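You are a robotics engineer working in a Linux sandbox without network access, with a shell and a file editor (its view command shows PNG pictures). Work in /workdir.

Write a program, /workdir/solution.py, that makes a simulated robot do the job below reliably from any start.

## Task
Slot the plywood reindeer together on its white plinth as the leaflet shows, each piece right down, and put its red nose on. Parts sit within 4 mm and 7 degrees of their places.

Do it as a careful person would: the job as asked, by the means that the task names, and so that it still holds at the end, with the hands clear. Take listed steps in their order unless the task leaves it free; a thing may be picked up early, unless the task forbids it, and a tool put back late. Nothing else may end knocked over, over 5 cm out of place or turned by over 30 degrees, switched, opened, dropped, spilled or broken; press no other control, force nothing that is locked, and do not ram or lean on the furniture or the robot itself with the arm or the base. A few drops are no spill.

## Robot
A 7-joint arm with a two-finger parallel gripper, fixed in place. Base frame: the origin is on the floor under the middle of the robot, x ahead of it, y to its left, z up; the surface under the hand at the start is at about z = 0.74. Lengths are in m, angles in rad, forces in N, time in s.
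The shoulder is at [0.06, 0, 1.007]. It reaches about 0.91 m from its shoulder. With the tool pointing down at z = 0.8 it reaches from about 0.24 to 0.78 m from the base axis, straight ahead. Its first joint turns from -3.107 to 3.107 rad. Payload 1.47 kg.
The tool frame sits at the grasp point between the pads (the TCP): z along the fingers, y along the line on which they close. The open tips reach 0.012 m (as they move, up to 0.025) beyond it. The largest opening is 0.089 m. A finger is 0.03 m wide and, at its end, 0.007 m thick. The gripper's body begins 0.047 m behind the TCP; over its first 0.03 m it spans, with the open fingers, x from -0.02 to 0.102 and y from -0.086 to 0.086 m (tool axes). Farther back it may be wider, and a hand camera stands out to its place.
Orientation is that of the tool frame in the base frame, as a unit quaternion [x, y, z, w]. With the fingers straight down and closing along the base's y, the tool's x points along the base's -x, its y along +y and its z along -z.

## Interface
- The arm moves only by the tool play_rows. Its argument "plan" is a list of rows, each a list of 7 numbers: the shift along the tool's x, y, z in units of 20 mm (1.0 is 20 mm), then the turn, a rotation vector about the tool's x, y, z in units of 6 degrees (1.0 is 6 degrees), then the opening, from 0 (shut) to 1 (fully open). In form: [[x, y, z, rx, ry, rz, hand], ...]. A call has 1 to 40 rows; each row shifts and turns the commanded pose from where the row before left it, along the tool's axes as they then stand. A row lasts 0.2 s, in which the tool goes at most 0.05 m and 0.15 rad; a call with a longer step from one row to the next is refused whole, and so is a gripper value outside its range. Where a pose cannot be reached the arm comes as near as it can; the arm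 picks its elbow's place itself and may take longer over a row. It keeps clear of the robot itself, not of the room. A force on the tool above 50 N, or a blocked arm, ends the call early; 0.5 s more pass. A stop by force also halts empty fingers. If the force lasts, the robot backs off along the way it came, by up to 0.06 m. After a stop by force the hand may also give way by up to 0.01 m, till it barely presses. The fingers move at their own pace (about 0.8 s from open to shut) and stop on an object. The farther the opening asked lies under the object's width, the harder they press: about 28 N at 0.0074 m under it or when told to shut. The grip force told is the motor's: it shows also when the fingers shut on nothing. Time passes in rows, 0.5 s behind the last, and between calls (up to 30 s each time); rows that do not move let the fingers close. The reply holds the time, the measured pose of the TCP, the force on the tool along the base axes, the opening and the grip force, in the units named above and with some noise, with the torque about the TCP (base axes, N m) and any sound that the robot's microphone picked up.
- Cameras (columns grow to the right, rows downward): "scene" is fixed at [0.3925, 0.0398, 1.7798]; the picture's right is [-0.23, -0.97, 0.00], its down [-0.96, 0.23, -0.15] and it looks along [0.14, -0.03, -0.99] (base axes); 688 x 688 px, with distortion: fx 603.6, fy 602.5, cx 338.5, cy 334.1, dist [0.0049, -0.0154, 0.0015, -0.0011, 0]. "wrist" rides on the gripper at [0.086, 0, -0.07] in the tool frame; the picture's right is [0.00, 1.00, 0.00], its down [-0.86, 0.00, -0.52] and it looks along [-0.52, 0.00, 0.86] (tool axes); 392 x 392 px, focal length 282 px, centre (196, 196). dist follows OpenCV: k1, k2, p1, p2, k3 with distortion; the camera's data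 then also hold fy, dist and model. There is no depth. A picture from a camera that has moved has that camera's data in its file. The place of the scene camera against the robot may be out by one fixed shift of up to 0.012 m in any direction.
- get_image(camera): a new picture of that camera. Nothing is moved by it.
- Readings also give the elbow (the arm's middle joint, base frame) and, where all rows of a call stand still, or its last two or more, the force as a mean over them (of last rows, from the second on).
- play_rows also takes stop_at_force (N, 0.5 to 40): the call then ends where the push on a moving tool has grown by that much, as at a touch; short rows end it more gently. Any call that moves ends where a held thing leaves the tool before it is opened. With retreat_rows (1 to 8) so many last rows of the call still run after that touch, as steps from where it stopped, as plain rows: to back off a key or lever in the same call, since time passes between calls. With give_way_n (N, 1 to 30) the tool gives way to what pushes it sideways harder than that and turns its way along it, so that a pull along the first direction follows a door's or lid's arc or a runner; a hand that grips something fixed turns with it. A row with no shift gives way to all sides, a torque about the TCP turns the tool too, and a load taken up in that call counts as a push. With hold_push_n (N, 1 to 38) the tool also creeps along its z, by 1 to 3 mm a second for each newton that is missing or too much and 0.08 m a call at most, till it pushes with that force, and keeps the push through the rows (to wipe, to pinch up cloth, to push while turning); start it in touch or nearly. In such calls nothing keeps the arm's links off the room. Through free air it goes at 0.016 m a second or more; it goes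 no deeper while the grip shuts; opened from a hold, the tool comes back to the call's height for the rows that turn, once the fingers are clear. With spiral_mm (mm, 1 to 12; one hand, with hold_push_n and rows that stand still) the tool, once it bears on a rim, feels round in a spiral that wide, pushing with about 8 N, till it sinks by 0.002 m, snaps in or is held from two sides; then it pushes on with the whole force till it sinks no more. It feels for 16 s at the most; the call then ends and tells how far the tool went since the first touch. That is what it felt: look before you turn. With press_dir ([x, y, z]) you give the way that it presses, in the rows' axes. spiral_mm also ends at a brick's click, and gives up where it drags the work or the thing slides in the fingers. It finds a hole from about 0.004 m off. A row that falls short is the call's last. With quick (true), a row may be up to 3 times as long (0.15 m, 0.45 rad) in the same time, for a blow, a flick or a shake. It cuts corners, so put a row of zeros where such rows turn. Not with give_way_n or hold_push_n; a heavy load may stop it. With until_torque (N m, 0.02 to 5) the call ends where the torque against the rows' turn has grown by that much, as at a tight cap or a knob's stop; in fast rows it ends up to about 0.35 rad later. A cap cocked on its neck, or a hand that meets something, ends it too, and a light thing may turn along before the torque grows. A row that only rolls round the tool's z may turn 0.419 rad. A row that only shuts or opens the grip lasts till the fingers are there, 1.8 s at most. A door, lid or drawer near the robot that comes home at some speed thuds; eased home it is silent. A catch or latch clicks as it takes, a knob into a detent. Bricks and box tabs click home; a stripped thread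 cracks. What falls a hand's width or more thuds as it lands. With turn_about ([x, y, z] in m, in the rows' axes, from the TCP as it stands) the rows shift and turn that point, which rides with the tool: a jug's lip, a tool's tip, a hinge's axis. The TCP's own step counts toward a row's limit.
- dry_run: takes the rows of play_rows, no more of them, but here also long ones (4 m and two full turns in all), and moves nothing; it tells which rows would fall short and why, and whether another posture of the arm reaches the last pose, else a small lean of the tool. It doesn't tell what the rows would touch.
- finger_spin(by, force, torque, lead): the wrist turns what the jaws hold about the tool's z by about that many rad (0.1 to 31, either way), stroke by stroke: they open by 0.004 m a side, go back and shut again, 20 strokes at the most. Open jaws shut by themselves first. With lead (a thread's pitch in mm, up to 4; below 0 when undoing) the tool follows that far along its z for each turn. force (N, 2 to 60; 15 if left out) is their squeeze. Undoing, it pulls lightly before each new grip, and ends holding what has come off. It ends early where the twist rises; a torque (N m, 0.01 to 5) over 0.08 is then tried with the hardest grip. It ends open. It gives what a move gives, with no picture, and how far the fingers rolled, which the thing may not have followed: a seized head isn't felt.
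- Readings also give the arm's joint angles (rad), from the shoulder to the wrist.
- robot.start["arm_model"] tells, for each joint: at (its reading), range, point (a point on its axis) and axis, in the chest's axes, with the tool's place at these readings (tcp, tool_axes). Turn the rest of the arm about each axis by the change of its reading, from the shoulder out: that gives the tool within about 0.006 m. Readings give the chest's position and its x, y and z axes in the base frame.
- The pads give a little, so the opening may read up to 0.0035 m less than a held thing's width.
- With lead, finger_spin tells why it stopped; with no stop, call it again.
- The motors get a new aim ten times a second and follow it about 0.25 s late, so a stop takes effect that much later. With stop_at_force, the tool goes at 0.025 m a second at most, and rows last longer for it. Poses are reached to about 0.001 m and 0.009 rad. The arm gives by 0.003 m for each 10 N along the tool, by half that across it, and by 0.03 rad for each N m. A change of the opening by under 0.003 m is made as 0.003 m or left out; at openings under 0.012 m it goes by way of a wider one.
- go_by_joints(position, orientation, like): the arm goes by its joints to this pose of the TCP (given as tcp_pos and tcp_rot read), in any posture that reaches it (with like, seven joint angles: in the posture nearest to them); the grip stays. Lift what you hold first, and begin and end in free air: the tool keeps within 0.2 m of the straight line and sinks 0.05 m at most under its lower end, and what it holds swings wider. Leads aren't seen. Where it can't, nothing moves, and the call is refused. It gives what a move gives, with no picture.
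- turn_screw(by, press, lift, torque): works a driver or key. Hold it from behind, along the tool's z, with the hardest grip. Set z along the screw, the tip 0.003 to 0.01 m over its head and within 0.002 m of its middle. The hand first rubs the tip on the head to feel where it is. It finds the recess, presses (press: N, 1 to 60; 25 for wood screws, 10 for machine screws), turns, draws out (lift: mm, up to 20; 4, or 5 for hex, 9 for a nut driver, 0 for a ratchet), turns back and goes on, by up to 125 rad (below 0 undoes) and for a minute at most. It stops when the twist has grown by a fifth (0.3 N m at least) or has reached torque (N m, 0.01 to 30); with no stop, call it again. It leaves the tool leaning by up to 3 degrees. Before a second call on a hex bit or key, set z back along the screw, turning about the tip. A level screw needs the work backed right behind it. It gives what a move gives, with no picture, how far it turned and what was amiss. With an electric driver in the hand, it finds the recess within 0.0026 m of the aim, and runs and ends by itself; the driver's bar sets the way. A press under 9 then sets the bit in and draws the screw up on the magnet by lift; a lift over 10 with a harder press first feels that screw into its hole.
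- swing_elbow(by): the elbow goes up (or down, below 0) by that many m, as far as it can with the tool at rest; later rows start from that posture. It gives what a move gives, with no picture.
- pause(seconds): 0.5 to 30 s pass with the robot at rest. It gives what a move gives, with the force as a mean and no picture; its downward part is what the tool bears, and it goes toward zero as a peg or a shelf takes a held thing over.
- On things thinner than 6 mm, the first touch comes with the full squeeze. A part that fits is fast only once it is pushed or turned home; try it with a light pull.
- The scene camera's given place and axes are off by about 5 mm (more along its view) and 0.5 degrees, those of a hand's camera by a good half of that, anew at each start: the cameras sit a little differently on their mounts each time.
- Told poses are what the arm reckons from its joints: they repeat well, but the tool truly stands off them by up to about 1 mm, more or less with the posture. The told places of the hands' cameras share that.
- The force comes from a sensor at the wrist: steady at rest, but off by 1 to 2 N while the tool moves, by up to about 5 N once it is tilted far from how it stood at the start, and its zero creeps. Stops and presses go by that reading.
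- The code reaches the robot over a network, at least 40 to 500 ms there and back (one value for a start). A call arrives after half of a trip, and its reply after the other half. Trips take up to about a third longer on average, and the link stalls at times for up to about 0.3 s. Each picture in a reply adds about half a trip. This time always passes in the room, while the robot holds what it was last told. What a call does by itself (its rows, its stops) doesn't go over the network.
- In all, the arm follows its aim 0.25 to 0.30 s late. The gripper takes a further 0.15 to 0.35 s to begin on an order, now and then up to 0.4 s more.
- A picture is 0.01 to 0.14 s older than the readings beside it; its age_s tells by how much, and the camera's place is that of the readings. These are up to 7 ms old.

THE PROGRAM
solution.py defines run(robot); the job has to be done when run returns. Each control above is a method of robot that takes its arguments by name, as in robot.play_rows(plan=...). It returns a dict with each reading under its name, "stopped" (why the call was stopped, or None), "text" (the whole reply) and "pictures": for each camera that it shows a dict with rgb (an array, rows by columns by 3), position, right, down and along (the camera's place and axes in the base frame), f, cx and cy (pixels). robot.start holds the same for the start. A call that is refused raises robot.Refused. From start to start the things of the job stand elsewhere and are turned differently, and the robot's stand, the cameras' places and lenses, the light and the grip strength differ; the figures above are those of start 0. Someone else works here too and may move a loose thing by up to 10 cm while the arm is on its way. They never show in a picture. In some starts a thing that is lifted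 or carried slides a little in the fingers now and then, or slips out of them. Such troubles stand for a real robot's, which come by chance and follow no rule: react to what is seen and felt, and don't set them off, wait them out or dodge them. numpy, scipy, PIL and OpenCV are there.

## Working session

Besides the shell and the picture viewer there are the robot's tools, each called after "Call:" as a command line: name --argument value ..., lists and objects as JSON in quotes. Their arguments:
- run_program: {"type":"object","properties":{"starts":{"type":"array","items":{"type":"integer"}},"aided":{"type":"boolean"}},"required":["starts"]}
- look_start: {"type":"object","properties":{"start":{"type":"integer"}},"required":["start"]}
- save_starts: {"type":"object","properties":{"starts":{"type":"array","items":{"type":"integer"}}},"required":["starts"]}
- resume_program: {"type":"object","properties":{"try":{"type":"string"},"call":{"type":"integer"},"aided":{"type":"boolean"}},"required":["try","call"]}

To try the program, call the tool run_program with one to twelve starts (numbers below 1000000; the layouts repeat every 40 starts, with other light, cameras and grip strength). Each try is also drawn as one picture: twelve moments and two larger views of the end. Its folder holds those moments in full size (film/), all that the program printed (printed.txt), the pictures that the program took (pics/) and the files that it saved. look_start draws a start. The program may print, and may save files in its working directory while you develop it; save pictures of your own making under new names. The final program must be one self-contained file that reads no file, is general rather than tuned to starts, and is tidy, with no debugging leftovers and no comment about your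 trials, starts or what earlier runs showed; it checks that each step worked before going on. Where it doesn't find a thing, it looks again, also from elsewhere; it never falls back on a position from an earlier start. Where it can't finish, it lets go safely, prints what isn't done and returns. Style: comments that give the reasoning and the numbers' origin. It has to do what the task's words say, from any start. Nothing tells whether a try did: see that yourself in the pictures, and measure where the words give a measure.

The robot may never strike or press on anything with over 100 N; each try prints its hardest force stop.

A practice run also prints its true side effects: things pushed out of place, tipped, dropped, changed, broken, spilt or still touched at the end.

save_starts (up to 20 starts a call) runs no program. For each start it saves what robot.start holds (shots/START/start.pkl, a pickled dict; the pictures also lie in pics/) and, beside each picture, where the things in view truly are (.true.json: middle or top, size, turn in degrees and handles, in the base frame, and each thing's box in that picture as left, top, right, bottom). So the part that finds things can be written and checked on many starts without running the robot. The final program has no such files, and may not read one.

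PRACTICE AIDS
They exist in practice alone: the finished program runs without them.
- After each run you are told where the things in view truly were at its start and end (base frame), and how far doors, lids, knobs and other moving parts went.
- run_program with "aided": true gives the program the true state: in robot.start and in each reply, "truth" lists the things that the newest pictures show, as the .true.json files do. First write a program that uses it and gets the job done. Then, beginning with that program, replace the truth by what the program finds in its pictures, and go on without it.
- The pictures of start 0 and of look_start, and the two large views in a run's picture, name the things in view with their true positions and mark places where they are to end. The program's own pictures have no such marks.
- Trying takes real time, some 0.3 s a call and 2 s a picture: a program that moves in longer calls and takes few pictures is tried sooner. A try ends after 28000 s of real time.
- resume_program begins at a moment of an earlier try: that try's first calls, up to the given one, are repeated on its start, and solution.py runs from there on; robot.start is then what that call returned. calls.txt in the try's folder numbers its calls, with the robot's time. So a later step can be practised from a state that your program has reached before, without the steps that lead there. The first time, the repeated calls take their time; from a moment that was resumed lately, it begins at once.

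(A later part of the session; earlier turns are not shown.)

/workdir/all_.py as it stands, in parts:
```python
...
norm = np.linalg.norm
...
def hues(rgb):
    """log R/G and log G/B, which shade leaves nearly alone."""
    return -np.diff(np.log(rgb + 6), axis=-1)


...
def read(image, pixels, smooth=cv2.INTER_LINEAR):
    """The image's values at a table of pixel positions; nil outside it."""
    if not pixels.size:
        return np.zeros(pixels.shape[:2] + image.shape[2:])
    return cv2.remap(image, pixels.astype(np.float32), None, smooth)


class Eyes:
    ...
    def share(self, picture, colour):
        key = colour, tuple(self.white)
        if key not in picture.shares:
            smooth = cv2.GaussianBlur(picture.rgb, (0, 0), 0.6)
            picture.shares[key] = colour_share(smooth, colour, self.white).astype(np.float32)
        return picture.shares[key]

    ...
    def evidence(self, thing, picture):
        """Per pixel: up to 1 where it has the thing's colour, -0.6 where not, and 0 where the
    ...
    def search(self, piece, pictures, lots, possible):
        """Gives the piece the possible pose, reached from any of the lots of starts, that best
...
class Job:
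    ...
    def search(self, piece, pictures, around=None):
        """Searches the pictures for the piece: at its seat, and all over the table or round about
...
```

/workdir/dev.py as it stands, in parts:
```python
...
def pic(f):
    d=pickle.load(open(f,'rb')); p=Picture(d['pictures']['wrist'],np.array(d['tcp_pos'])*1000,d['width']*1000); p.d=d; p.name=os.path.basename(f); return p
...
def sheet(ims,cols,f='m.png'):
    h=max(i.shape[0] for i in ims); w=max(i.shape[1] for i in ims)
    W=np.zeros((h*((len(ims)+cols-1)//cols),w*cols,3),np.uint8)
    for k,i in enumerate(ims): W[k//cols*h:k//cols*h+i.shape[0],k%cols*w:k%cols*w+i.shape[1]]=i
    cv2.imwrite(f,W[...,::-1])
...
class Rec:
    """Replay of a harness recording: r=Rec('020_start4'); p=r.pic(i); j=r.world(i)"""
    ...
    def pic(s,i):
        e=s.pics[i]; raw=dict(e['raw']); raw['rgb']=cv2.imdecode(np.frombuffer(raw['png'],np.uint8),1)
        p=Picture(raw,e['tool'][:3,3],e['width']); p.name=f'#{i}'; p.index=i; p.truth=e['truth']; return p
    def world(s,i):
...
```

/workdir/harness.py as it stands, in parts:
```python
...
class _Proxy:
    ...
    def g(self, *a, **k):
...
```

View /workdir/m.png

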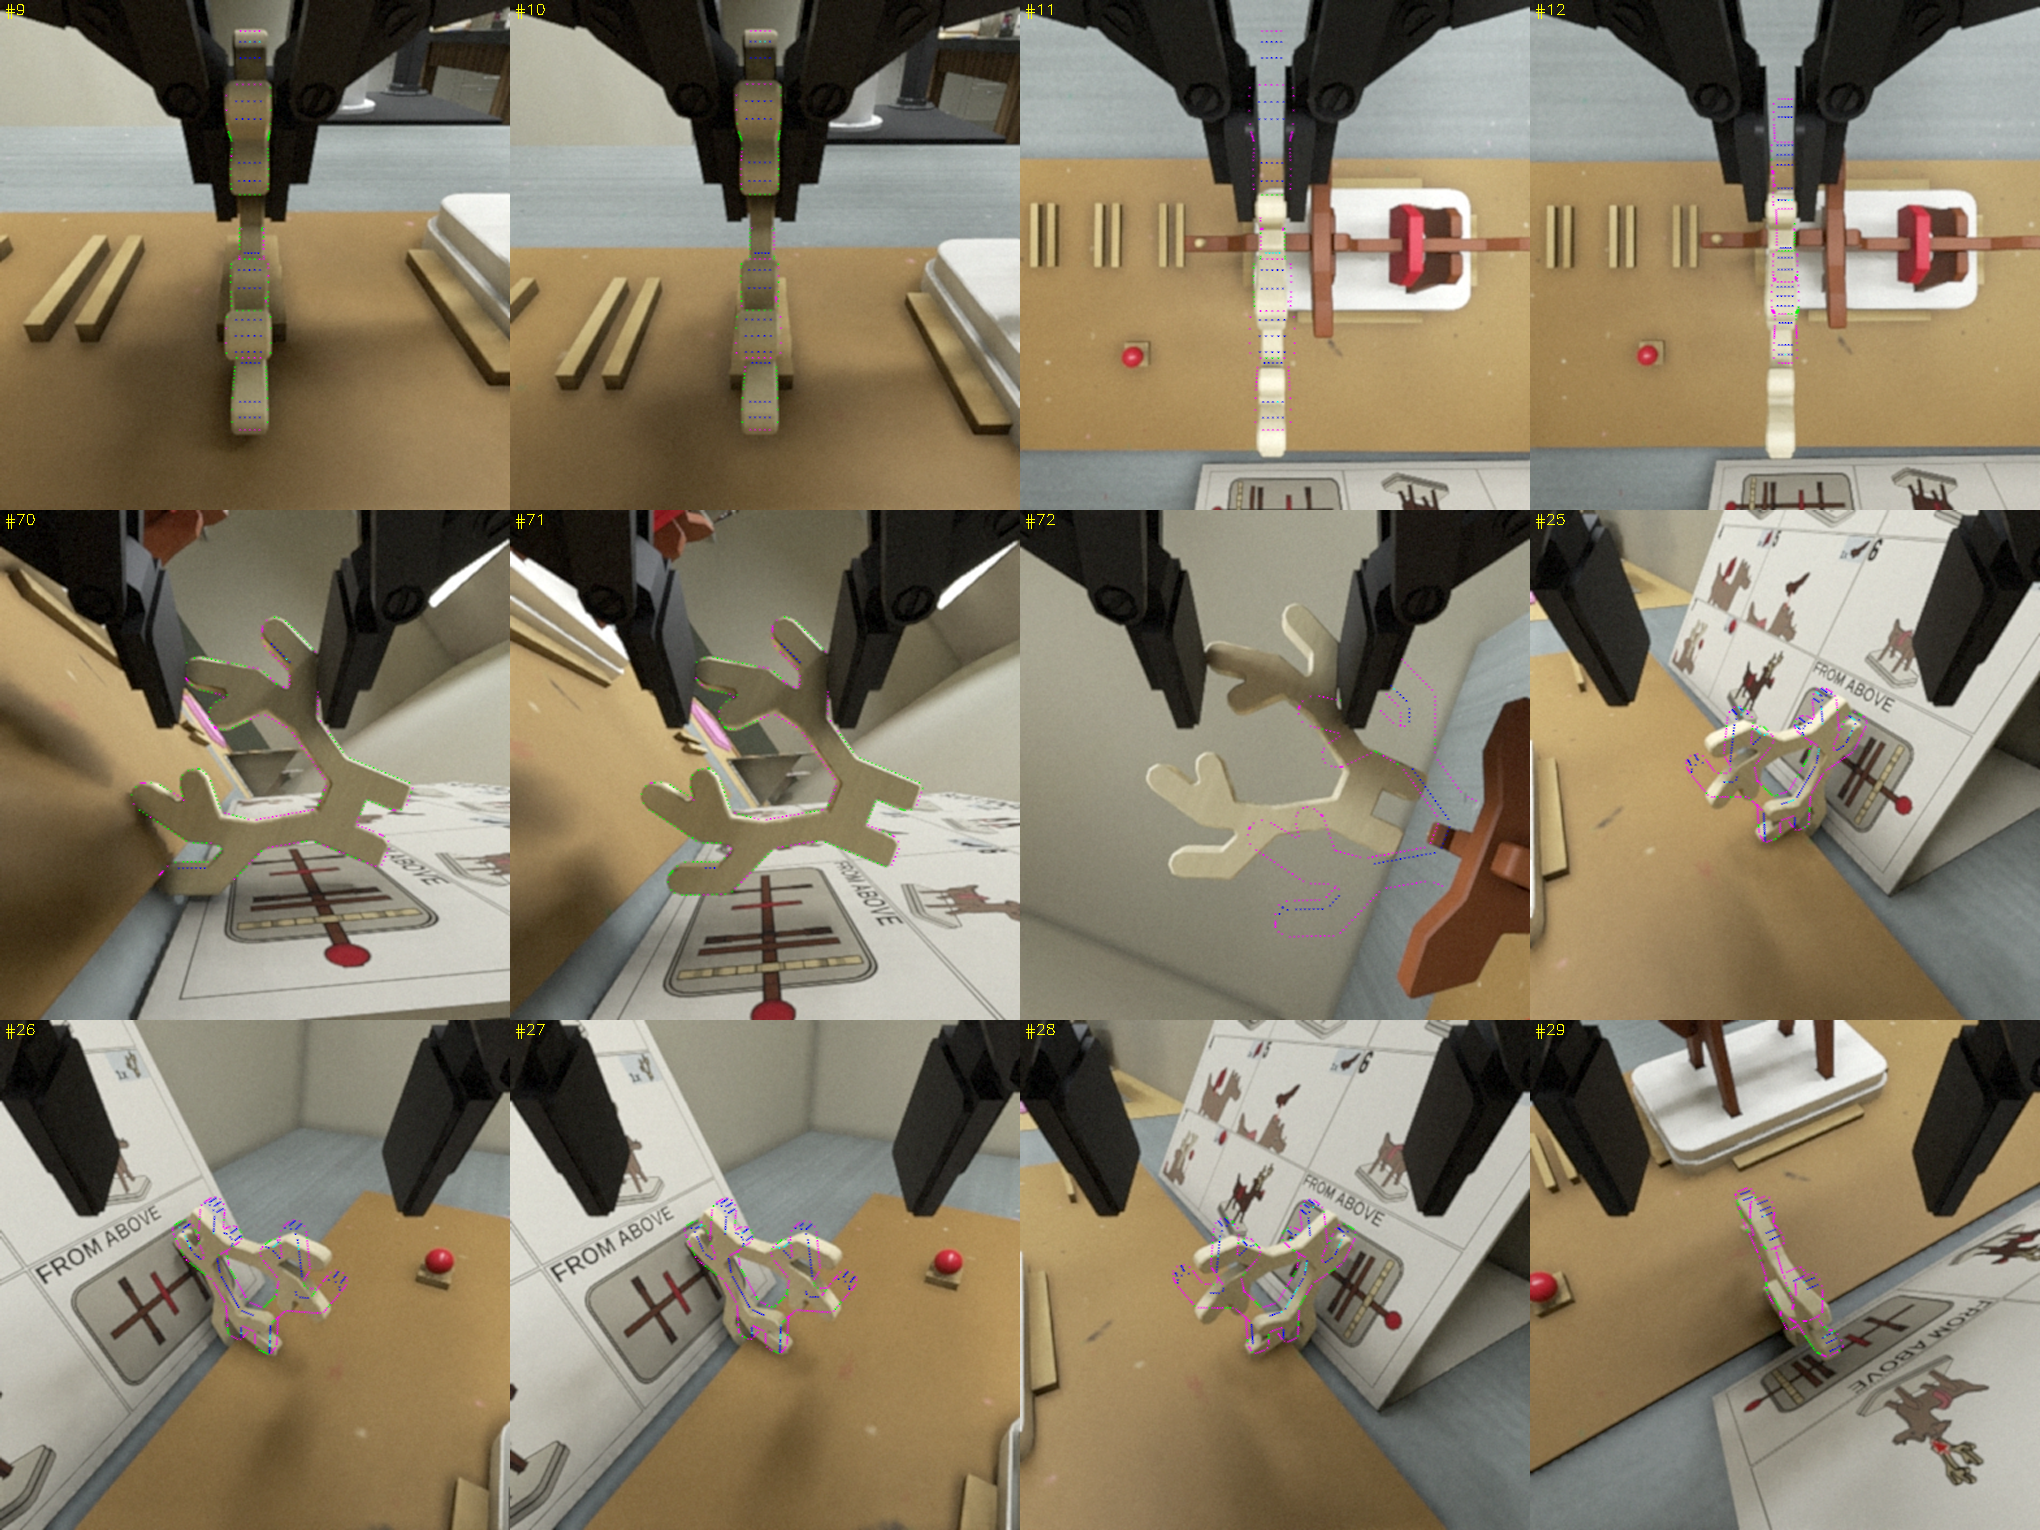

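```bash
cd /workdir && cat src/c_vision.py
```

```text
# --------------------------------------------------------------------------------------------------
# Seeing
# --------------------------------------------------------------------------------------------------

# The wrist camera in the tool frame, as given; its axes are the picture's right, down and along.
MOUNT = pose((86, 0, -70), y=-31.1, z=90)
MOUNT_ERROR = [2, 2, 4, 0.2, 0.2, 0.2]  # how far it may truly be off that, along and about its axes
ARM_ERROR = 0.5  # the tool stands off its told place by up to 1 mm
BOARD_HUE = np.array([0.22, 0.48])
NEUTRAL = 0.375  # a share of a colour that speaks neither for it nor against it
SQUARE = np.ones((3, 3), np.uint8)


def hues(rgb):
    """log R/G and log G/B, which shade leaves nearly alone."""
    return -np.diff(np.log(rgb + 6), axis=-1)


def grain(rgb):
    """The steps that grain alone makes: about 3 grey levels in the dark and 3 % in the light."""
    return 3 + 0.03 * rgb.max(-1)


def glare(rgb):
    """How surely a pixel is overexposed (0 to 1)."""
    return ramp(rgb[..., :2].min(-1), 235, 250)


def colour_share(rgb, colour, white):
    """For each pixel, how surely it has the kit's colour of that name (0 to 1). Counted from
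    white, the hues are: board (0.22, 0.48), brown (0.6, 0.63), red (1.5, 0), cream (0.07, 0.24)."""
    a, b = np.moveaxis(hues(rgb) - white, -1, 0)
    light = rgb.max(-1)
    redness = a - 0.45 * np.maximum(b, 0.15)  # nil for the board, in light as in shade
    if colour == "brown":
        return ramp(redness, 0.10, 0.20) * ramp(a - b, 0.55, 0.35) * ramp(light, 16, 28)
    if colour == "red":
        return ramp(a - np.maximum(b, 0), 0.35, 0.55) * ramp(light, 20, 35)
    if colour == "cream":
        yellow = b + min(white[1], 0) * ramp(light, 235, 255)  # overexposure takes a blue cast away
        yellow = np.maximum(ramp(yellow, 0.07, 0.13), glare(rgb))  # and in the end all colour
        lit = ramp(b, 0.39, 0.32) * ramp(a, 0.21, 0.15)
        shaded = NEUTRAL * ramp(redness, 0.05, 0.0)  # lit by the board, it cannot be told from it
        return yellow * ramp(light, 40, 70) * np.maximum(lit, shaded)
    if colour == "black":
        return ramp(light, 80, 50)
    if colour == "board":
        return ramp(b, 0.22, 0.32) * ramp(redness, 0.25, 0.15) * ramp(light, 30, 50)
    return ramp(np.hypot(a, b), 0.28, 0.18) * ramp(light, 70, 120)


class Picture:
    """A wrist picture, with the pose of the tool and the fingers' opening as it was taken."""

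    def __init__(self, raw, tcp, opening):
        self.rgb = raw["rgb"].astype(np.float32)
        self.f, self.centre = raw["f"], np.array([raw["cx"], raw["cy"]]) - 0.5
        # The camera's axes are told more finely than the tool's; its place less steadily.
        axes = Rotation.from_matrix(np.array([raw["right"], raw["down"], raw["along"]]).T)
        self.tool = pose(tcp)
        self.tool[:3, :3] = axes.as_matrix() @ MOUNT[:3, :3].T
        self.fingers = make_fingers(opening)
        self.shares = {}

    @cached_property
    def steps(self):
        """Per pixel, how plainly an edge passes there (0 to 1)."""
        smooth = cv2.GaussianBlur(self.rgb, (0, 0), 0.7)
        clear = norm(np.dstack(np.gradient(smooth, axis=(0, 1))), axis=2) / grain(smooth)
        return clear / (clear + 2)

    def shifted(self, shift):
        """The same picture, taken as if from a slightly different place."""
        other = copy(self)
        other.tool = pose(shift) @ self.tool
        return other

    def shows(self, pixels, margin=0):
        last = np.array(self.rgb.shape[1::-1]) - 1
        return ((pixels >= margin) & (pixels <= last - margin)).all(-1)


def read(image, pixels, smooth=cv2.INTER_LINEAR):
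    """The image's values at a table of pixel positions; nil outside it."""
    if not pixels.size:
        return np.zeros(pixels.shape[:2] + image.shape[2:])
    return cv2.remap(image, pixels.astype(np.float32), None, smooth)


class Eyes:
    """Finds things of known shape in wrist pictures and measures their poses."""

    def __init__(self, board, things):
        self.board, self.things = board, things
        self.mount = MOUNT
        self.white = np.array([0.03, 0.09])  # its hue in middling light, till it is measured
        self.dice = np.random.default_rng(0)

    def share(self, picture, colour):
        key = colour, tuple(self.white)
        if key not in picture.shares:
            smooth = cv2.GaussianBlur(picture.rgb, (0, 0), 0.6)
            picture.shares[key] = colour_share(smooth, colour, self.white).astype(np.float32)
        return picture.shares[key]

    def eye(self, picture):
        return apply(picture.tool, self.mount[:3, 3])

    def project(self, picture, points):
        p = apply(inv(picture.tool @ self.mount), points)
        return p[..., :2] / np.maximum(p[..., 2:], 1) * picture.f + picture.centre

    def others(self, thing):
        return [other for other in self.things if other.pose is not None and other is not thing]

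    def hidden(self, tool, points, things):
        """Which of the points (base frame) lie behind one of the things, with the tool at tool."""
        hidden = np.zeros(len(points), bool)
        for thing in things:
            local = inv(thing.pose_at(tool))
            eye, own = apply(local @ tool, self.mount[:3, 3]), apply(local, points)
            for solid in thing.solids:
                hidden[~hidden] = solid.hides(eye, own[~hidden])
        return hidden

    def covered(self, picture, things):
        """The pixels that the things cover."""
        mask = np.zeros(picture.rgb.shape[:2], np.uint8)
        for thing in things:
            T = thing.pose_at(picture.tool)
            for solid in thing.solids:
                for polygon in solid.polygons(apply(inv(T), self.eye(picture))):
                    pixels = np.clip(self.project(picture, apply(T, polygon)), -9999, 9999)
                    cv2.fillPoly(mask, [pixels.round().astype(np.int32)], 1)
        return mask

    # Finding, by colour ---------------------------------------------------------------------------

    def on_table(self, picture):
        """The pixels that look down on this table; the walls and the next table are cream too.
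        Its top reaches from 440 mm before the board's middle to 300 mm behind it."""
        rows, columns = np.indices(picture.rgb.shape[:2])
        camera = inv(self.board.pose) @ picture.tool @ self.mount
        rays = np.dstack([(np.dstack([columns, rows]) - picture.centre) / picture.f, rows * 0 + 1])
        x, y, z = np.moveaxis(rays @ camera[:3, :3].T, -1, 0)
        length = (camera[2, 3] + BOARD_THICKNESS) / np.maximum(-z, 1e-6)
        x, y = camera[0, 3] + length * x, camera[1, 3] + length * y
        return (abs(x) < TABLE_END) & (y > -440) & (y < 300)

    def evidence(self, thing, picture):
        """Per pixel: up to 1 where it has the thing's colour, -0.6 where not, and 0 where the
        fingers or another piece may hide it, or where something else has that colour too."""
        def outside(*names):
            things = [other for other in others if other.name in names]
            return cv2.dilate(self.covered(picture, things), SQUARE) == 0

        others = [picture.fingers, *self.others(thing)]
        # Where two colours meet, a line of mixed pixels may have the thing's colour: drop it.
        share = cv2.morphologyEx(self.share(picture, thing.colour), cv2.MORPH_OPEN, SQUARE)
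        image = (share - NEUTRAL) / (1 - NEUTRAL)
        if thing.colour == "cream":  # racks and paper are nearly as pale, and the plinth glares too
            dazzled = glare(cv2.dilate(picture.rgb, SQUARE)) > 0
            sure = outside("racks", "leaflet") & (outside("plinth") | ~dazzled)
        else:  # a patch that lies wholly within the leaflet may be one of its drawings
            _, patches = cv2.connectedComponents((image > 0).astype(np.uint8))
            sure = np.isin(patches, patches[outside("leaflet")])
        pieces = [other.name for other in others if isinstance(other, Piece)]
        return np.minimum(image, sure) * outside("fingers", *pieces) * self.on_table(picture)

    def top_view(self, pictures, images, xs, ys, height):
        """The images' mean on a level plane, as a table over xs and ys; 0 where none shows it."""
        points = lattice(xs, ys, [height]).reshape(len(xs), len(ys), 3)
        total = count = 0
        for picture, image in zip(pictures, images):
            pixels = self.project(picture, points)
            free = 1 - self.covered(picture, [picture.fingers]).astype(np.float32)
            total, count = total + read(image * free, pixels), count + read(free, pixels)
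        return total / np.maximum(count, 1)

    def find_slab(self, thing, pictures, height):
        """Puts the thing on the level patch of its colour and size that has other colours all
        round it. Its x points to the robot's right, its y away from the robot."""
        cell, (length, width) = 5.0, thing.shapes[0].high / 5.0
        xs, ys = np.arange(150, 1000, cell), np.arange(-700, 700, cell)
        shares = [self.share(picture, thing.colour) for picture in pictures]
        image, best = self.top_view(pictures, shares, xs, ys, height), -np.inf
        offsets = np.arange(-int(1.3 * length) - 5, int(1.3 * length) + 6)
        grid = lattice(offsets, offsets, [0]).reshape(len(offsets), -1, 3)
        for yaw in np.arange(-180, 0, 2):
            x, y, _ = np.moveaxis(abs(apply(pose(z=-yaw), grid)), -1, 0)
            outside = np.maximum(x - length, y - width)
            inner, ring = outside < 0, (outside >= 0) & (outside < 5)
            match = cv2.filter2D(image, -1, inner / inner.sum() - ring / ring.sum())
            if match.max() > best:
                best, (i, j) = match.max(), np.unravel_index(match.argmax(), match.shape)
                thing.pose = pose((xs[i], ys[j], height), z=yaw)
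        return best

    def balance_white(self, pictures):
        """Takes the colour cast from the board, since the white plinth is often overexposed."""
        def bare_board(picture):
            return self.covered(picture, [self.board]) * self.share(picture, "board") > 0.5

        pixels = np.vstack([picture.rgb[bare_board(picture)] for picture in pictures])
        self.white = np.median(hues(pixels), 0) - BOARD_HUE

    def guesses(self, piece, pictures, places):
        """Starts for a search, at those of the places that have the piece's colour in all pictures
        that show them: poses upright, lying flat, on any edge and turned anyhow, each lot with its
        spread."""
        votes = np.zeros(len(places))
        for picture in pictures:
            wide = cv2.dilate(self.evidence(piece, picture), SQUARE)
            parts = np.array_split(places, len(places) // 30000 + 1)  # remap takes 32767 at most
            seen = np.concatenate([read(wide, self.project(picture, p[None]))[0] for p in parts])
            votes += np.where(seen < 0, 3 * seen, seen)
        if votes.max() < 0.5:
            return []
        chance, count, lots = ramp(votes / votes.max(), 0.3, 1) ** 2, 4000, []
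        for tilts, sway in ((np.zeros((count, 3)), 0),
                            (self.dice.choice([-90, 90], (count, 1)) * [1, 0, 0], 0),
                            (self.dice.uniform(-180, 180, (count, 1)) * [0, 1, 0], 12),
                            (Rotation.random(count, self.dice).as_rotvec(degrees=True), 12)):
            spots = self.dice.choice(places, count, p=chance / chance.sum())
            spins = twisted(np.c_[spots, self.dice.uniform(0, 360, (count, 1)) * UP])
            # Any point of the piece may be at the spot; its middle may even lie in a gap.
            points = twisted(np.c_[-self.dice.choice(piece.patches[0], count), 0 * tilts])
            poses = spins @ twisted(np.c_[0 * tilts, tilts]) @ points
            lots.append((poses, np.array([8, 8, 8, sway, sway, 12])))
        return lots if piece.flat else lots[:1]

    def overlap(self, thing, poses, pictures, images):
        """For each pose, the sum of the images over the pixels that the thing would cover."""
        (points, areas), total = thing.patches, 0
        for picture, image in zip(pictures, images):
            T = inv(picture.tool @ self.mount) @ poses
            p = apply(T, points)
            depth = np.maximum(p[..., 2], 30)
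            size = np.maximum(-dot(areas @ np.swapaxes(T[:, :3, :3], 1, 2), p), 0) / depth ** 3
            pixels = p[..., :2] / depth[..., None] * picture.f + picture.centre
            total = total + dot(size, read(image, pixels)) * picture.f ** 2
        return total

    def climb(self, piece, poses, spread, pictures, sharp):
        """Improves the best of the poses by ever smaller random steps about the piece's middle
        (spread: three shifts and three turns), and gives the few that end best."""
        soft = [cv2.GaussianBlur(image, (0, 0), 1.5) for image in sharp]
        scores = self.overlap(piece, poses, pictures, soft)
        rounds = (1, 24, soft), (0.5, 12, soft), (0.25, 6, sharp), (0.12, 3, sharp)
        for scale, count, images in rounds:
            poses = piece.distinct(poses[np.argsort(-scores)[:600]], count)
            for _ in range(4):
                steps = self.dice.normal(size=(len(poses), 40, 6)) * spread * scale
                steps[:, 0] = 0
                middles = twisted(np.c_[apply(poses, piece.middle), np.zeros((len(poses), 3))])
                trials = middles[:, None] @ twisted(steps) @ (inv(middles) @ poses)[:, None]
                tried = self.overlap(piece, np.vstack(trials), pictures, images).reshape(-1, 40)
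                poses, scores = trials[np.arange(len(poses)), tried.argmax(1)], tried.max(1)
        return poses[scores > 0.7 * scores.max()]

    def search(self, piece, pictures, lots, possible):
        """Gives the piece the possible pose, reached from any of the lots of starts, that best
        agrees with the pictures in both colour and edges. Gives the share of edges that agree."""
        sharp = [self.evidence(piece, picture) for picture in pictures]
        results = [(0.0, 0.0, piece.pose)]
        for poses, spread in lots:
            for piece.pose in self.climb(piece, poses, spread, pictures, sharp):
                agreement = self.fit([piece], pictures, 0.4 * spread + 0.5, about=pose(piece.place))
                score = sum((image * self.covered(picture, [piece])).sum()
                            for picture, image in zip(pictures, sharp))
                if possible(piece):
                    results.append((agreement * score, agreement, piece.pose))
        _, agreement, piece.pose = max(results, key=lambda result: result[0])
        return agreement

    # Measuring, by edges --------------------------------------------------------------------------

    def visible_edges(self, thing, picture):
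        """Edge points in the thing's frame, their pixels, the outward normals there, and which of
        them lie on the silhouette."""
        T = thing.pose_at(picture.tool)
        eye = apply(inv(T), self.eye(picture))
        point, out, rim = map(np.concatenate, zip(*(shape.edges(eye) for shape in thing.shapes)))
        pixels, sight = self.project(picture, apply(T, point)), unit(eye - point)
        others = [other for other in (*self.others(thing), picture.fingers) if other is not thing]
        # Both sides of an edge must be in sight, or another thing's edge would be taken for it.
        keep = picture.shows(pixels, 5)
        keep[keep] = ~self.hidden(picture.tool, apply(T, point + 0.8 * out)[keep], [*others, thing])
        keep[keep] = ~self.hidden(picture.tool, apply(T, point - out + 1.5 * sight)[keep], others)
        point, out, rim, pixels = point[keep], out[keep], rim[keep], pixels[keep]
        along, outward = (self.project(picture, apply(T, point + 0.1 * way)) - pixels
                          for way in (np.cross(out, sight[keep]), out))
        normals = unit(along)[:, ::-1] * [1, -1]
        return point, pixels, normals * np.sign(dot(normals, outward))[:, None], rim

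    def find_edges(self, picture, colour, pixels, normals, rim, reach):
        """Looks along each normal, up to reach pixels each way, for a step that has the thing's
        colour on its inner side. Gives its offset, and how much to trust it (0 to 1)."""
        s = np.arange(-reach - 2.5, reach + 2.6, 0.5)
        line = pixels[:, None] + s[:, None] * normals[:, None]
        aside = (normals[:, ::-1] * [1, -1])[:, None]
        rgb = sum(read(picture.rgb, line + k * aside, cv2.INTER_CUBIC) for k in (-1, 0, 1)) / 3
        share = read(self.share(picture, colour), line)
        step = norm(rgb[:, 5:-3] - rgb[:, 3:-5], axis=2)
        before, here, after = step[:, :-2], step[:, 1:-1], step[:, 2:]
        inner, outer, s = share[:, 1:-9], share[:, 9:-1], s[5:-5]
        clear = here / grain(rgb[:, 5:-5])
        trust = clear ** 2 / (clear ** 2 + 4) * (clear > 0.8) * (here >= before) * (here > after)
        # A silhouette has the colour inside only; a crease, which is less sharp, on both sides.
        silhouette, crease = (0.15 + 0.85 * inner) * (1 - 0.6 * outer), 0.4 * inner * outer
        trust *= np.where(rim[:, None], silhouette, crease)
        rows = np.arange(len(pixels))
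        best = (trust * here ** 0.5 * np.exp(-(s / reach) ** 2)).argmax(1)
        a, b, c = before[rows, best], here[rows, best], after[rows, best]
        peak = np.clip((a - c) / np.minimum(2 * (a - 2 * b + c), -1e-6), -0.5, 0.5)
        return s[best] + 0.5 * peak, trust[rows, best]

    def calibrate(self, pictures):
        """The camera sits up to 5 mm off its given place. The open fingers, which stand still in
        all pictures, seem to be off by as much the other way. Gives the share of their edges that
        agree."""
        still = copy(pictures[0])
        still.rgb, still.shares = np.mean([picture.rgb for picture in pictures], 0), {}
        still.fingers, self.mount = make_fingers(OPEN), MOUNT
        agreement = self.fit([still.fingers], [still], MOUNT_ERROR, (24, 12, 5, 2, 2), about=MOUNT)
        self.mount = inv(still.fingers.pose) @ MOUNT
        return agreement

    def fit(self, group, pictures, sigma, reaches=(6, 3, 2), about=None):
        """Moves the things of the group, as one, till their edges lie on those in the pictures.

        sigma tells how well the pose was known before: three shifts and three turns, in the frame
        about (the first thing's, if left out). Gives the share of the visible silhouette that was
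        found in its place."""
        about = group[0].pose if about is None else about
        before = [thing.pose for thing in group]
        # Further unknowns: glare, which moves all edges of a bright thing outward (px), and the
        # arm's own error, which shifts each of several pictures in its own way.
        arm_error = ARM_ERROR if len(pictures) > 1 else 1e-3
        sigma = np.r_[sigma, 0.5, np.full(3 * len(pictures), arm_error)]
        x, agreement = np.zeros(len(sigma)), 0.0

        def misses(x):
            move = about @ twisted(x[:6]) @ inv(about)
            return x[6] * rim + np.concatenate([
                dot(self.project(view, apply(parent @ move, points)) - found, normals)
                for view, parent, points, found, normals in seen])

        for reach in reaches:
            seen, marks = [], []
            for index, shift in enumerate(x[7:].reshape(-1, 3)):
                view = pictures[index].shifted(-about[:3, :3] @ shift)
                for thing, first in zip(group, before):
                    points, pixels, normals, rim = self.visible_edges(thing, view)
                    offset, trust = self.find_edges(view, thing.colour, pixels, normals, rim, reach)
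                    seen.append((view, view.tool if thing.held else np.eye(4), apply(first, points),
                                 pixels + offset[:, None] * normals, normals))
                    marks.append(np.c_[trust, rim, np.full(len(rim), index)])
            if not any(map(len, marks)):
                return 0.0
            trust, rim, source = np.vstack(marks).T
            miss = misses(x)
            slopes = np.stack([(misses(x + 0.01 * e) - miss) / 0.01 for e in np.eye(len(x))[:7]], 1)
            slopes = np.hstack([slopes, *(slopes[:, :3] * (source == index)[:, None]
                                          for index in range(len(pictures)))])
            # An edge is found to 0.2 px, but its neighbours share its error: each counts as 1 px.
            change = np.zeros(len(x))
            for width in np.geomspace(reach, reach / 4, 6):
                weight = trust / (1 + ((miss + slopes @ change) / width) ** 2) ** 2
                normal = slopes.T @ (weight[:, None] * slopes) + np.diag(sigma ** -2.0)
                change = -np.linalg.solve(normal, slopes.T @ (weight * miss) + x / sigma ** 2)
            x = x + change
            for thing, first in zip(group, before):
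                thing.pose = about @ twisted(x[:6]) @ inv(about) @ first
            good = (abs(miss + slopes @ change) < 1.0) & (trust > 0.2)
            agreement = good @ rim / max(rim.sum(), 20)
        return agreement

    def find_slide(self, piece, before, now):
        """How the held piece has slid and turned between the pads from one picture to the other,
        as a pose in the tool frame. A held plate is seen edge on, too thin to be fitted anew; but
        the steps of shade at its corners can be followed."""
        points, pixels, normals, rim = self.visible_edges(piece, before)
        offset, trust = self.find_edges(before, piece.colour, pixels, normals, rim, 3)
        useful = (abs(normals[:, 1]) > 0.5) & (trust > 0.05)  # only edges across the fingers tell
        if not useful.any():
            return np.eye(4)
        points = apply(piece.pose, points[useful])
        found = (pixels + offset[:, None] * normals)[useful]
        # It is gravity that moves the piece, with the hand as it stood then, now, or in between.
        # After 45 mm even the deepest grip would have lost a plate, and after 10 mm the nose.
        most, turns = (45, spaced(-20, 20, 1)) if piece.flat else (10, [0])
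        fall, blend, turn = lattice(spaced(0, most, 0.5), (0, 0.5, 1), turns).T
        up = np.outer(blend, now.tool[2, :3]) + np.outer(1 - blend, before.tool[2, :3])
        down, pads = unit(-up * [1, 0, 1]), pose((0, 0, fingertip(PLY) - 10))
        moves = pads @ twisted(np.c_[fall[:, None] * down, np.outer(turn, [0, 1, 0])]) @ inv(pads)
        # A move has to explain the picture clearly better than rest does; all the more so if it
        # is a turn for which the piece's weight has no lever.
        lever = np.cross(piece.place - pads[:3, 3], down)[:, 1] * np.sign(turn)
        doubt = (0.08 * (fall + abs(turn) > 0) + 0.004 * fall
                 + np.where(lever > 6, 0.01, 0.05) * abs(turn))
        flow = (self.project(now, apply(now.tool @ moves, points))
                - self.project(now, apply(now.tool, points)))
        plain = read(before.steps, found[None])[0]
        match = np.minimum(read(now.steps, found + flow), 1.1 * plain) @ plain / (plain @ plain)
        return moves[(match - doubt).argmax()]

    def flat_score(self, nose, picture, axes):
        """For each axis, how well a flat across it explains the nose's outline. The outline's
        middle and size are fitted anew for each axis, since the flat has biased them."""
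        points, pixels, normals, rim = self.visible_edges(nose, picture)
        offset, trust = self.find_edges(picture, nose.colour, pixels, normals, rim, 6)
        sight = self.eye(picture) - nose.place
        cut = NOSE.cut(axes, unit(sight), unit(points - NOSE.centre))
        offset = offset + cut * picture.f / norm(sight)
        terms, miss = np.c_[normals, np.ones(len(rim))], offset - np.median(offset, 1)[:, None]
        for _ in range(3):
            weighted = (trust / (1 + miss ** 2))[:, None] * terms.T
            normal = weighted @ terms + 0.1 * np.eye(3)
            miss = offset - (terms @ np.linalg.solve(normal, weighted @ offset[..., None]))[..., 0]
        return -np.log1p((miss / 0.5) ** 2) @ trust

    def hole_score(self, nose, picture, axes):
        """For each axis, how much darker the place of the hole is than the smooth shading of the
        ball would make it. A hole is at least a third darker; a fifth counts as nothing."""
        def in_sight(normals):
            points = nose.place + NOSE.radius * normals
            return ~self.hidden(picture.tool, points, [*self.others(nose), picture.fingers])

        def terms(normals):
            return np.c_[normals, normals[:, 2] ** 2, np.ones(len(normals))]

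        red, sight = np.log(picture.rgb[..., 0] + 10), unit(self.eye(picture) - nose.place)
        front = all_round(600)
        front = front[(front @ sight > 0.35) & in_sight(front)]
        if len(front) < 20:
            return 0
        light = read(red, self.project(picture, nose.place + NOSE.radius * front[None]))[0]
        weight = np.ones(len(front))
        for _ in range(5):  # highlights and the hole itself get ever less weight
            shading = np.linalg.lstsq(terms(front) * weight[:, None], light * weight, rcond=None)[0]
            weight = 1 / (1 + ((terms(front) @ shading - light) / 0.08) ** 2)
        hole = np.vstack([circle(NOSE.hole, 10), circle(NOSE.hole / 2, 5)]) - NOSE.centre
        seen = read(red, self.project(picture, nose.place + apply(tipped(axes), hole)))
        dark = np.clip((terms(-axes) @ shading)[:, None] - seen, -0.1, 0.6).mean(1)
        return (dark - 0.2) * np.maximum(-axes @ sight - 0.1, 0) * in_sight(-axes)

    def find_axis(self, nose, pictures):
        """Turns the nose about its centre till it explains the pictures: seen from the side its
        flat cuts the round outline, and from the front its hole is dark. On a level floor it
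        either stands on the flat, which spans 36 degrees round the axis, or leans well beyond."""
        axes = all_round(1500)
        axes = np.vstack([UP, axes[angle_between(axes, UP) > 45]])
        centre, score = nose.place, np.zeros(len(axes))
        for picture in pictures:
            nose.pose = pose(centre - NOSE.centre)
            if self.fit([nose], [picture], [1.5, 1.5, 1.5, 0.01, 0.01, 0.01], (4, 2, 2)) > 0.3:
                # A plain flat scores about 20 and a plain hole 0.3; this weighs them alike.
                score += self.flat_score(nose, picture, axes)
                score += 60 * self.hole_score(nose, picture, axes)
        # A small lean is hard to tell from none. In doubt the nose counts as upright; by a margin
        # that varies, so that a wrong guess is not made over and over.
        score[0] += self.dice.uniform(0, 5)
        nose.pose = pose(centre) @ tipped(axes[score.argmax()]) @ pose(-NOSE.centre)
```

```bash
cd /workdir && cat > t59.py <<'E'
import glob,re,numpy as np
rows=[]
for f in sorted(glob.glob('runs/*/log.txt')):
    L=open(f).read().split('\n'); ctx=None; w=None
    for i,l in enumerate(L):
        m=re.search(r' (take|insert|set_down|put_aside)\(([a-z ]+)',l)
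        if m:
            ctx=m.group(1); g=re.search(r'grip\(w(\d+)',l)
            if g: w=int(g.group(1))
        m=re.search(r'track\(([a-z ]+)\) -> #(\d+)\s+slid\[([^\]]*)\] \[([^\]]*)\]',l)
        if m:
            a=re.search(r'fit [a-z ]+ \[#\d+\] ([\d.]+)',L[i-1])
            e=re.search(r'err\[([^\]]*)\] T:yaw\S+ tilt(\S+)',l)
            if a: rows.append((f.split('/')[1],m.group(1),ctx,w,int(m.group(2)),float(a.group(1)),np.array(m.group(3).split(),float),np.array(m.group(4).split(),float),e and np.array(e.group(1).split(),float),e and e.group(2),re.search(r'tilt([\d.]+)',l).group(1)))
print(len(rows))
import collections
for kind in ('front legs','hind legs','body','saddle','ears','antlers'):
    for face in (1,0):
        a=np.array([r[5] for r in rows if r[1]==kind and (r[3]==9)==face and r[0]>='028'])
        if len(a): print(kind,'face' if face else 'edge',len(a),np.percentile(a,[0,2,10,50]).round(2))
np.set_printoptions(precision=1,suppress=True)
for r in rows:
    if r[1]!='nose' and r[0]>='024' and (r[5]<0.5 or np.linalg.norm(r[6])>4 or (r[8] is not None and np.linalg.norm(r[8])>6)): print(*r)
E
python3 t59.py
```

```text
1512
front legs face 154 [0.05 0.64 0.79 0.95]
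front legs edge 36 [0.38 0.6  0.85 0.92]
hind legs face 143 [0.73 0.75 0.86 0.96]
hind legs edge 11 [0.76 0.77 0.8  0.81]
body face 168 [0.65 0.7  0.78 0.89]
body edge 15 [0.85 0.85 0.86 0.88]
saddle face 125 [0.58 0.62 0.74 0.96]
saddle edge 50 [0.   0.09 0.09 0.96]
ears face 265 [0.12 0.67 0.74 0.84]
ears edge 43 [0.55 0.56 0.7  0.81]
antlers face 123 [0.18 0.29 0.72 0.88]
antlers edge 16 [0.06 0.19 0.57 0.84]
030_start0 hind legs take 9 23 0.78 [0.  0.1 4. ] [0.2 1.  0. ] [ 2.7 -0.  15.2] 4 1.0
030_start0 hind legs insert 9 24 0.86 [-0.   0.1  4.5] [ 0.1 -0.1 -0. ] [ 2.   0.3 15.1] 3 1.0
030_start0 hind legs insert 9 25 0.82 [ 0.1  0.1 17. ] [ 0.1 -1.  -0. ] [1.1 0.3 2.3] 2 0.7
030_start0 saddle insert 9 58 0.97 [-1.2 -0.1  4.7] [-0.2 -6.   0.2] [-0.9  0.6 -1.5] 6 5.8
030_start1 saddle put_aside 57 63 0.0 [-9.6 -0.   5.4] [-0. -0. -0.] [123.9 342.8 340.8] 90 31.1
031_start1 ears put_aside 17 10 0.56 [ 2.7 -0.  12.1] [ 0. 10.  0.] [ 1.9  0.1 -9.1] 171 172.2
031_start1 ears put_aside 17 11 0.55 [ 2.4 -0.  12.8] [0.  9.  0.1] [ 1.7  0.2 -9.8] 171 171.2
032_start15 ears take 9 76 0.88 [ 0.  -0.   8.5] [-0.   0.   0.1] [3.3 0.4 3.2] 2 1.2
032_start16 hind legs insert 9 19 0.75 [ 0.  -0.1 10. ] [0. 0. 0.] [  0.6   0.4 -10. ] 1 0.4
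032_start19 saddle take 9 34 0.91 [ 1.7 -0.1  9.1] [ 0. -2.  0.] [-1.3  0.5  0.8] 3 2.0
032_start19 saddle insert 9 35 0.98 [1.8 0.1 9. ] [ 0. -3.  0.] [-0.8  0.4  0.3] 1 1.0
032_start22 hind legs take 9 18 0.94 [ 0.   0.1 11. ] [-0.2  0.  -0. ] [ 0.3 -0.  -2.2] 2 0.2
032_start22 hind legs insert 9 19 0.9 [ 0.   0.1 11. ] [-0.2  0.  -0. ] [ 0.  -0.3 -2.4] 2 0.2
032_start22 ears insert 9 43 0.21 [ 0.  -0.8  6.5] [-0.   0.  -0.3] [ 6.6  0.6 19. ] 15 0.6
032_start22 ears insert 9 44 0.37 [ 0.2 -0.7  4.7] [ 0.   3.  -0.4] [ 9.3  0.4 15.7] 9 3.4
032_start22 ears insert 9 45 0.71 [ 1.2 -0.1  6.9] [-0.  10.  -0.3] [12.1 -0.5 11. ] 3 7.0
032_start22 ears insert 9 46 0.66 [ 1.2 -0.   6.4] [ 0.  10.  -0.2] [13.1 -0.6  9.2] 6 0.5
032_start22 ears insert 9 47 0.7 [1.1 0.  5.1] [ 0.   8.  -0.1] [13.3 -0.4  9.1] 8 2.4
032_start22 ears insert 9 48 0.69 [ 0.7 -0.   4.3] [ 0.  7. -0.] [13.3 -0.1  9.7] 7 1.4
032_start22 ears put_aside 9 49 0.67 [ 0.6 -0.1  3.7] [-0.   7.   0.1] [11.9 -0.4 11.4] 1 7.0
032_start22 ears put_aside 9 50 0.71 [ 0.6 -0.1  3.7] [-0.   7.   0.1] [11.9 -0.4 11.4] 1 7.0
032_start22 ears set_down 9 51 0.71 [ 0.6 -0.1  3.8] [0. 7. 0.] [10.6 -6.4 11.5] 1 7.2
032_start24 front legs insert 9 11 0.73 [-0.1  0.1 11.5] [-0.1  0.  -0.1] [ -0.4  -0.3 -11.4] 1 0.4
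034_start26 front legs insert 9 11 0.98 [0.1 0.1 4.5] [ 0.  -0.1 -0.1] [0.  0.3 0.7] 0 0.3
034_start29 front legs insert 9 11 0.78 [-0.1  0.1 16.5] [ 0.3 -0.  -0. ] [ -0.5  -0.5 -16.2] 1 0.4
034_start30 body insert 9 27 0.81 [-1.5  0.1  7. ] [-0.   3.9  0.1] [-0.1 -0.9  0.6] 4 4.0
034_start34 front legs insert 9 11 0.92 [-0.  -0.1  5. ] [0. 0. 0.] [0.  0.4 0.5] 0 0.2
036_start27 front legs insert 9 11 0.7 [-0.1 -0.2 24. ] [0.1 0.  0.1] [-10.6   0.7  13. ] 1 0.4
036_start27 front legs insert 9 12 0.75 [-0.1 -0.2 23.5] [0.4 0.  0. ] [-11.4   0.2  12. ] 0 1.0
036_start27 front legs insert 9 13 0.72 [-0.1 -0.2 22.5] [0.  0.  0.1] [-10.6   0.2  12.9] 0 0.6
036_start27 front legs insert 9 14 0.74 [ 0.  -0.1 22. ] [0.5 0.  0. ] [-10.9   0.6  13.2] 1 0.0
036_start27 front legs insert 9 15 0.74 [-0.1 -0.2 22.5] [0. 0. 0.] [-10.8  -0.1  12.3] 0 0.5
036_start27 front legs insert 9 16 0.74 [-0.1 -0.2 21.5] [0.4 0.  0. ] [-10.8   0.7  11.9] 0 0.3
036_start27 front legs put_aside 9 17 0.69 [ 0.  -0.2 24. ] [0.2 0.  0. ] [-9.4  0.5 12.4] 2 0.2
036_start27 front legs put_aside 9 18 0.7 [ 0.  -0.1 24. ] [0.2 0.  0. ] [-9.4  0.5 12.4] 2 0.2
036_start27 front legs set_down 9 19 0.64 [-0.  -0.1  3.5] [0.2 0.  0. ] [-9.6  0.7 33.1] 2 0.2
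036_start27 front legs insert 9 31 0.74 [-0.  -0.  17.5] [ 0.  0. -0.] [  0.1   0.2 -17.9] 0 0.3
036_start27 hind legs insert 9 39 0.73 [-0.  -0.1 16. ] [0.1 0.  0.1] [ -0.8  -0.3 -16.8] 1 0.4
036_start27 antlers take 9 103 0.19 [0.2 0.5 1.2] [-0.1 -1.9 -0.2] [-3.1 -0.2 20.3] 18 1.9
036_start29 hind legs insert 9 19 0.74 [-0.1  0.1 14.5] [ 0.  0. -0.] [ -0.6  -0.3 -14.6] 0 0.3
036_start29 saddle put_aside 20 45 0.11 [-0.  -0.1 -0. ] [ 0. -0. -0.] [  5.5 -11.7   3.7] 26 34.4
036_start29 saddle put_aside 20 46 0.09 [-0.  -0.1 -0. ] [ 0. -0. -0.] [  5.5 -11.7   3.7] 26 34.4
036_start29 saddle put_aside 20 47 0.09 [-0.  -0.1 -0. ] [ 0. -0. -0.] [  5.5 -11.7   3.7] 26 34.4
036_start29 saddle put_aside 20 48 0.09 [-0.  -0.1 -0. ] [ 0. -0. -0.] [  5.5 -11.7   3.7] 26 34.4
036_start29 saddle put_aside 20 49 0.09 [-0.  -0.1 -0. ] [ 0. -0. -0.] [  5.5 -11.7   3.7] 26 34.4
036_start29 saddle put_aside 20 50 0.09 [-0.  -0.1 -0. ] [ 0. -0. -0.] [  5.5 -11.7   3.7] 26 34.4
036_start29 saddle put_aside 20 51 0.09 [-0.  -0.1 -0. ] [ 0. -0. -0.] [  5.5 -11.7   3.7] 26 34.4
036_start34 ears insert 18 59 0.7 [-7.   0.8  3.7] [ 0.3  0.6 -1.2] [ 0.7 -4.8 -0.7] 2 0.6
037_start18 front legs insert 9 11 0.05 [-0.4  1.2  5. ] [ 0.  -0.8  0.3] [  4.7 -22.   37.8] 28 1.1
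037_start18 front legs insert 9 12 0.06 [ 0.  -0.  23.5] [-0.1  0.  -0.1] [  9.3 -15.4  26.7] 20 0.2
037_start22 saddle insert 9 46 0.99 [0.  0.1 6. ] [ 0.1  0.  -0. ] [ 0.  -0.7  2. ] 0 0.4
037_start22 ears insert 18 65 0.69 [-3.  -1.   3.4] [ 0.7 -0.8  4.5] [ 0.7 -1.6  0.9] 2 0.8
037_start25 front legs take 16 21 0.38 [ 0.7 -1.   2. ] [-4.2 -0.8 -0.1] [ 0.2 -0.7 -1.6] 94 99.7
037_start27 body insert 9 27 0.88 [-3.6 -0.2  4. ] [-0.2 -2.   0.2] [-0.4 -1.4 -0.8] 3 1.6
037_start29 body insert 9 55 0.82 [-4.8 -0.1  4.7] [-0.1 -3.   0. ] [-0.7 -1.3 -2.3] 4 3.2
037_start34 ears take 9 69 0.52 [ 0.3 -0.1  8.5] [ 0.  -0.   0.1] [ 1.3 -0.5  2.1] 158 157.9
037_start34 ears set_down 9 70 0.67 [ 0.2 -0.2  9. ] [0.  0.  0.3] [1.  0.9 1.4] 135 135.3
037_start34 antlers insert 32 97 0.49 [ 0.3 -0.3  2.4] [ 3.3 -0.  -0. ] [-0.  -1.7 -0.4] 4 3.4
040_start140 front legs insert 9 11 0.94 [0. 0. 5.] [-0.2  0.   0. ] [0.7 0.9 1.1] 0 0.4
040_start140 ears insert 9 43 0.12 [-0.  -0.4 -0. ] [0.  0.  0.1] [ 4.4  1.2 22.3] 16 0.4
040_start140 ears insert 9 44 0.74 [ 1.8 -0.3 11.4] [ 0. 15. -0.] [7.8 1.  9.5] 13 15.1
040_start140 ears insert 9 45 0.7 [ 1.8 -0.2 11.3] [ 0.  15.  -0.2] [10.5  0.1  5.6] 3 0.3
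040_start140 ears insert 9 46 0.67 [ 1.6 -0.1 10.5] [ 0.  14.  -0.2] [10.4 -0.2  5.7] 5 1.7
040_start140 ears insert 9 47 0.71 [ 1.6 -0.1 10. ] [ 0.  14.  -0.2] [10.3  0.4  5.9] 3 0.3
040_start140 ears insert 9 48 0.76 [ 2.5 -0.2  8.8] [ 0.  13.9 -0. ] [11.2  0.9  7.2] 4 0.4
040_start140 ears put_aside 9 49 0.69 [ 2.  -0.2 12.2] [ 0.  16.  -0.1] [7.9 0.2 8.5] 13 15.9
040_start140 ears put_aside 9 50 0.67 [ 2.  -0.2 12.2] [ 0.  16.  -0.1] [7.9 0.3 8.4] 13 15.9
041_start140 front legs put_aside 9 11 0.96 [0.  0.  4.5] [0.2 0.  0. ] [0.6 0.1 1.2] 0 0.4
041_start140 front legs set_down 9 12 0.96 [0.  0.  4.5] [0.2 0.  0. ] [-0.1  0.5  1.1] 0 0.4
041_start140 body insert 9 92 0.86 [-4.1 -0.1  4.4] [-0.2 -2.1  0.1] [ 0.2 -0.  -0.8] 3 1.8
041_start148 front legs set_down 9 12 0.14 [-0.   0.8  3. ] [-0.1 -0.  -0.3] [-23.7  -4.1  41.4] 19 0.6
041_start148 body take 46 120 0.87 [-5.5 -1.4  1. ] [-4.4  1.9  3.2] [ 1.  -1.1  1.6] 86 84.6
041_start148 body set_down 46 121 0.87 [-6.1 -1.6  1.2] [-5.4  2.   3.6] [-0.1 -1.8  1.1] 1 2.6
041_start148 body put_aside 9 127 0.73 [-0.4  0.3  0.4] [0.  1.  0.1] [2.6 0.1 7.3] 4 0.5
041_start148 body set_down 9 128 0.77 [-1.3 -0.   5.2] [0.2 3.3 0.1] [ 1.5 -0.2  1.9] 3 2.2
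041_start148 body put_aside 9 140 0.68 [-0.4 -0.1  5.4] [ 0.6  1.1 -0.1] [ 2.1 -0.1  1.2] 4 0.9
041_start148 body set_down 9 141 0.79 [-1.3  0.1  4.7] [ 0.7  3.3 -0.1] [ 0.4 -0.3  2.1] 3 2.0
041_start148 saddle take 9 165 0.75 [-1.5  0.3  8.9] [ 0.2  1.  -0.4] [1.7 0.  3.2] 0 0.9
041_start148 saddle insert 9 171 0.99 [-0.  -0.1  6.5] [-0.1 -0.  -0. ] [-0.2  0.4  0.2] 1 0.5
041_start20 body put_aside 9 64 0.87 [-4.1  0.1  2.2] [ 0.2 -4.  -0.1] [-2.  -0.2  1.7] 33 34.0
041_start22 front legs put_aside 9 11 0.95 [-0.  0.  5.] [ 0.2 -0.   0. ] [-0.2 -0.4  1.4] 0 0.4
041_start22 front legs set_down 9 12 0.96 [0.  0.1 4.5] [ 0.2 -0.   0. ] [-0.1 -0.1  2.2] 0 0.3
041_start22 front legs insert 9 29 0.81 [-0.1 -0.  20.5] [ 0.2 -0.   0. ] [0.9 0.3 4. ] 2 0.3
041_start22 saddle put_aside 9 53 0.92 [-0.1  0.1  6. ] [ 0.1 -0.  -0. ] [ 0.4 -0.1  1.4] 0 0.1
041_start22 saddle set_down 9 54 0.92 [-0.1  0.1  6. ] [ 0.1 -0.  -0. ] [ 0.7 -0.7  2.1] 0 0.2
041_start27 hind legs insert 9 42 0.75 [-0.1 -0.1 16. ] [-0.  0.  0.] [  0.1   0.6 -16.4] 0 0.3
041_start27 body insert 9 50 0.89 [-4.4  0.1  4.2] [ 0.2 -3.  -0. ] [ 0.3 -0.5 -1.1] 4 3.1
043_start20 front legs insert 9 11 0.72 [-0.   0.   4.5] [-0.4  0.  -0.1] [-0.7  0.5 -2.3] 4 0.4
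043_start20 body insert 9 27 0.8 [-6.9  0.2 11.6] [ 0.2  0.  -0.1] [-0.6  0.1 -7.2] 4 0.5
043_start20 saddle take 9 34 0.88 [ 1.5 -0.   8.9] [-0.1  0.   0. ] [-1.1 -0.1  0.3] 6 0.8
043_start26 body put_aside 9 38 0.96 [-4.1  0.1  3.3] [ 0.2 -4.   0.3] [0.  1.2 0.2] 34 34.2
043_start26 body set_down 9 39 0.86 [-13.3   0.4  15.6] [-0.3 -6.   0.3] [-1.  -2.2 -9.3] 3 2.2
043_start26 body take 9 50 0.65 [ 0.4 -0.3 35.2] [ 0.  -1.  -0.4] [ -0.    1.4 -12.1] 0 1.1
043_start3 antlers take 9 106 0.38 [ 0.5 -0.  16.9] [ 0.2 -6.  -0.1] [-1.5  0.7 -0.5] 12 5.8
046_start20 ears take 18 16 0.9 [-1.3 -0.   5.7] [-1.7 -0.1 12.6] [0.4 0.1 1.9] 91 88.7
046_start20 ears insert 18 17 0.68 [-1.7  0.4  6.5] [-1.7 -0.2 13.2] [-0.4 -0.   0.7] 3 0.6
048_start205 front legs insert 9 11 0.86 [-0.  -0.1  5.5] [-0. -1.  0.] None None 1.2
049_start205 antlers insert 9 11 0.18 [ 0.  -0.5  0. ] [ 0.2 -0.   0.2] [-29.9  -0.3  35.2] 20 0.9
049_start205 antlers insert 9 12 0.22 [ 0.  -0.5  0. ] [ 0.2 -0.1  0.3] [-29.9   0.6  34.7] 19 0.5
049_start205 antlers insert 47 72 0.06 [-0.3 -0.2 -1. ] [-0.2 -0.2  0.4] [ 2.6  1.7 -3.7] 3 0.2
```

```bash
cd /workdir && cat > t60.py <<'E'
from dev import *
r=Rec('049_start205')
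ims=[]
for i in (25,26,28,29,57,58,21,22):
    j=r.world(i); p=r.pic(i); E=j.eyes; a=j.by['antlers']
    sm=cv2.GaussianBlur(p.rgb,(0,0),0.6); h=hues(sm)-E.white
    ev=E.evidence(a,p); sh=E.share(p,'cream')
    g=lambda x:np.repeat(np.clip(x*255,0,255).astype(np.uint8)[::-1,::-1,None],3,2)
    ims.append(np.vstack([p.rgb.astype(np.uint8)[::-1,::-1],g(sh),g((ev+0.6)/1.6),g(h[...,1]/0.5)]))
sheet(ims,8)
E
python3 t60.py
```

```text
(no output)
```

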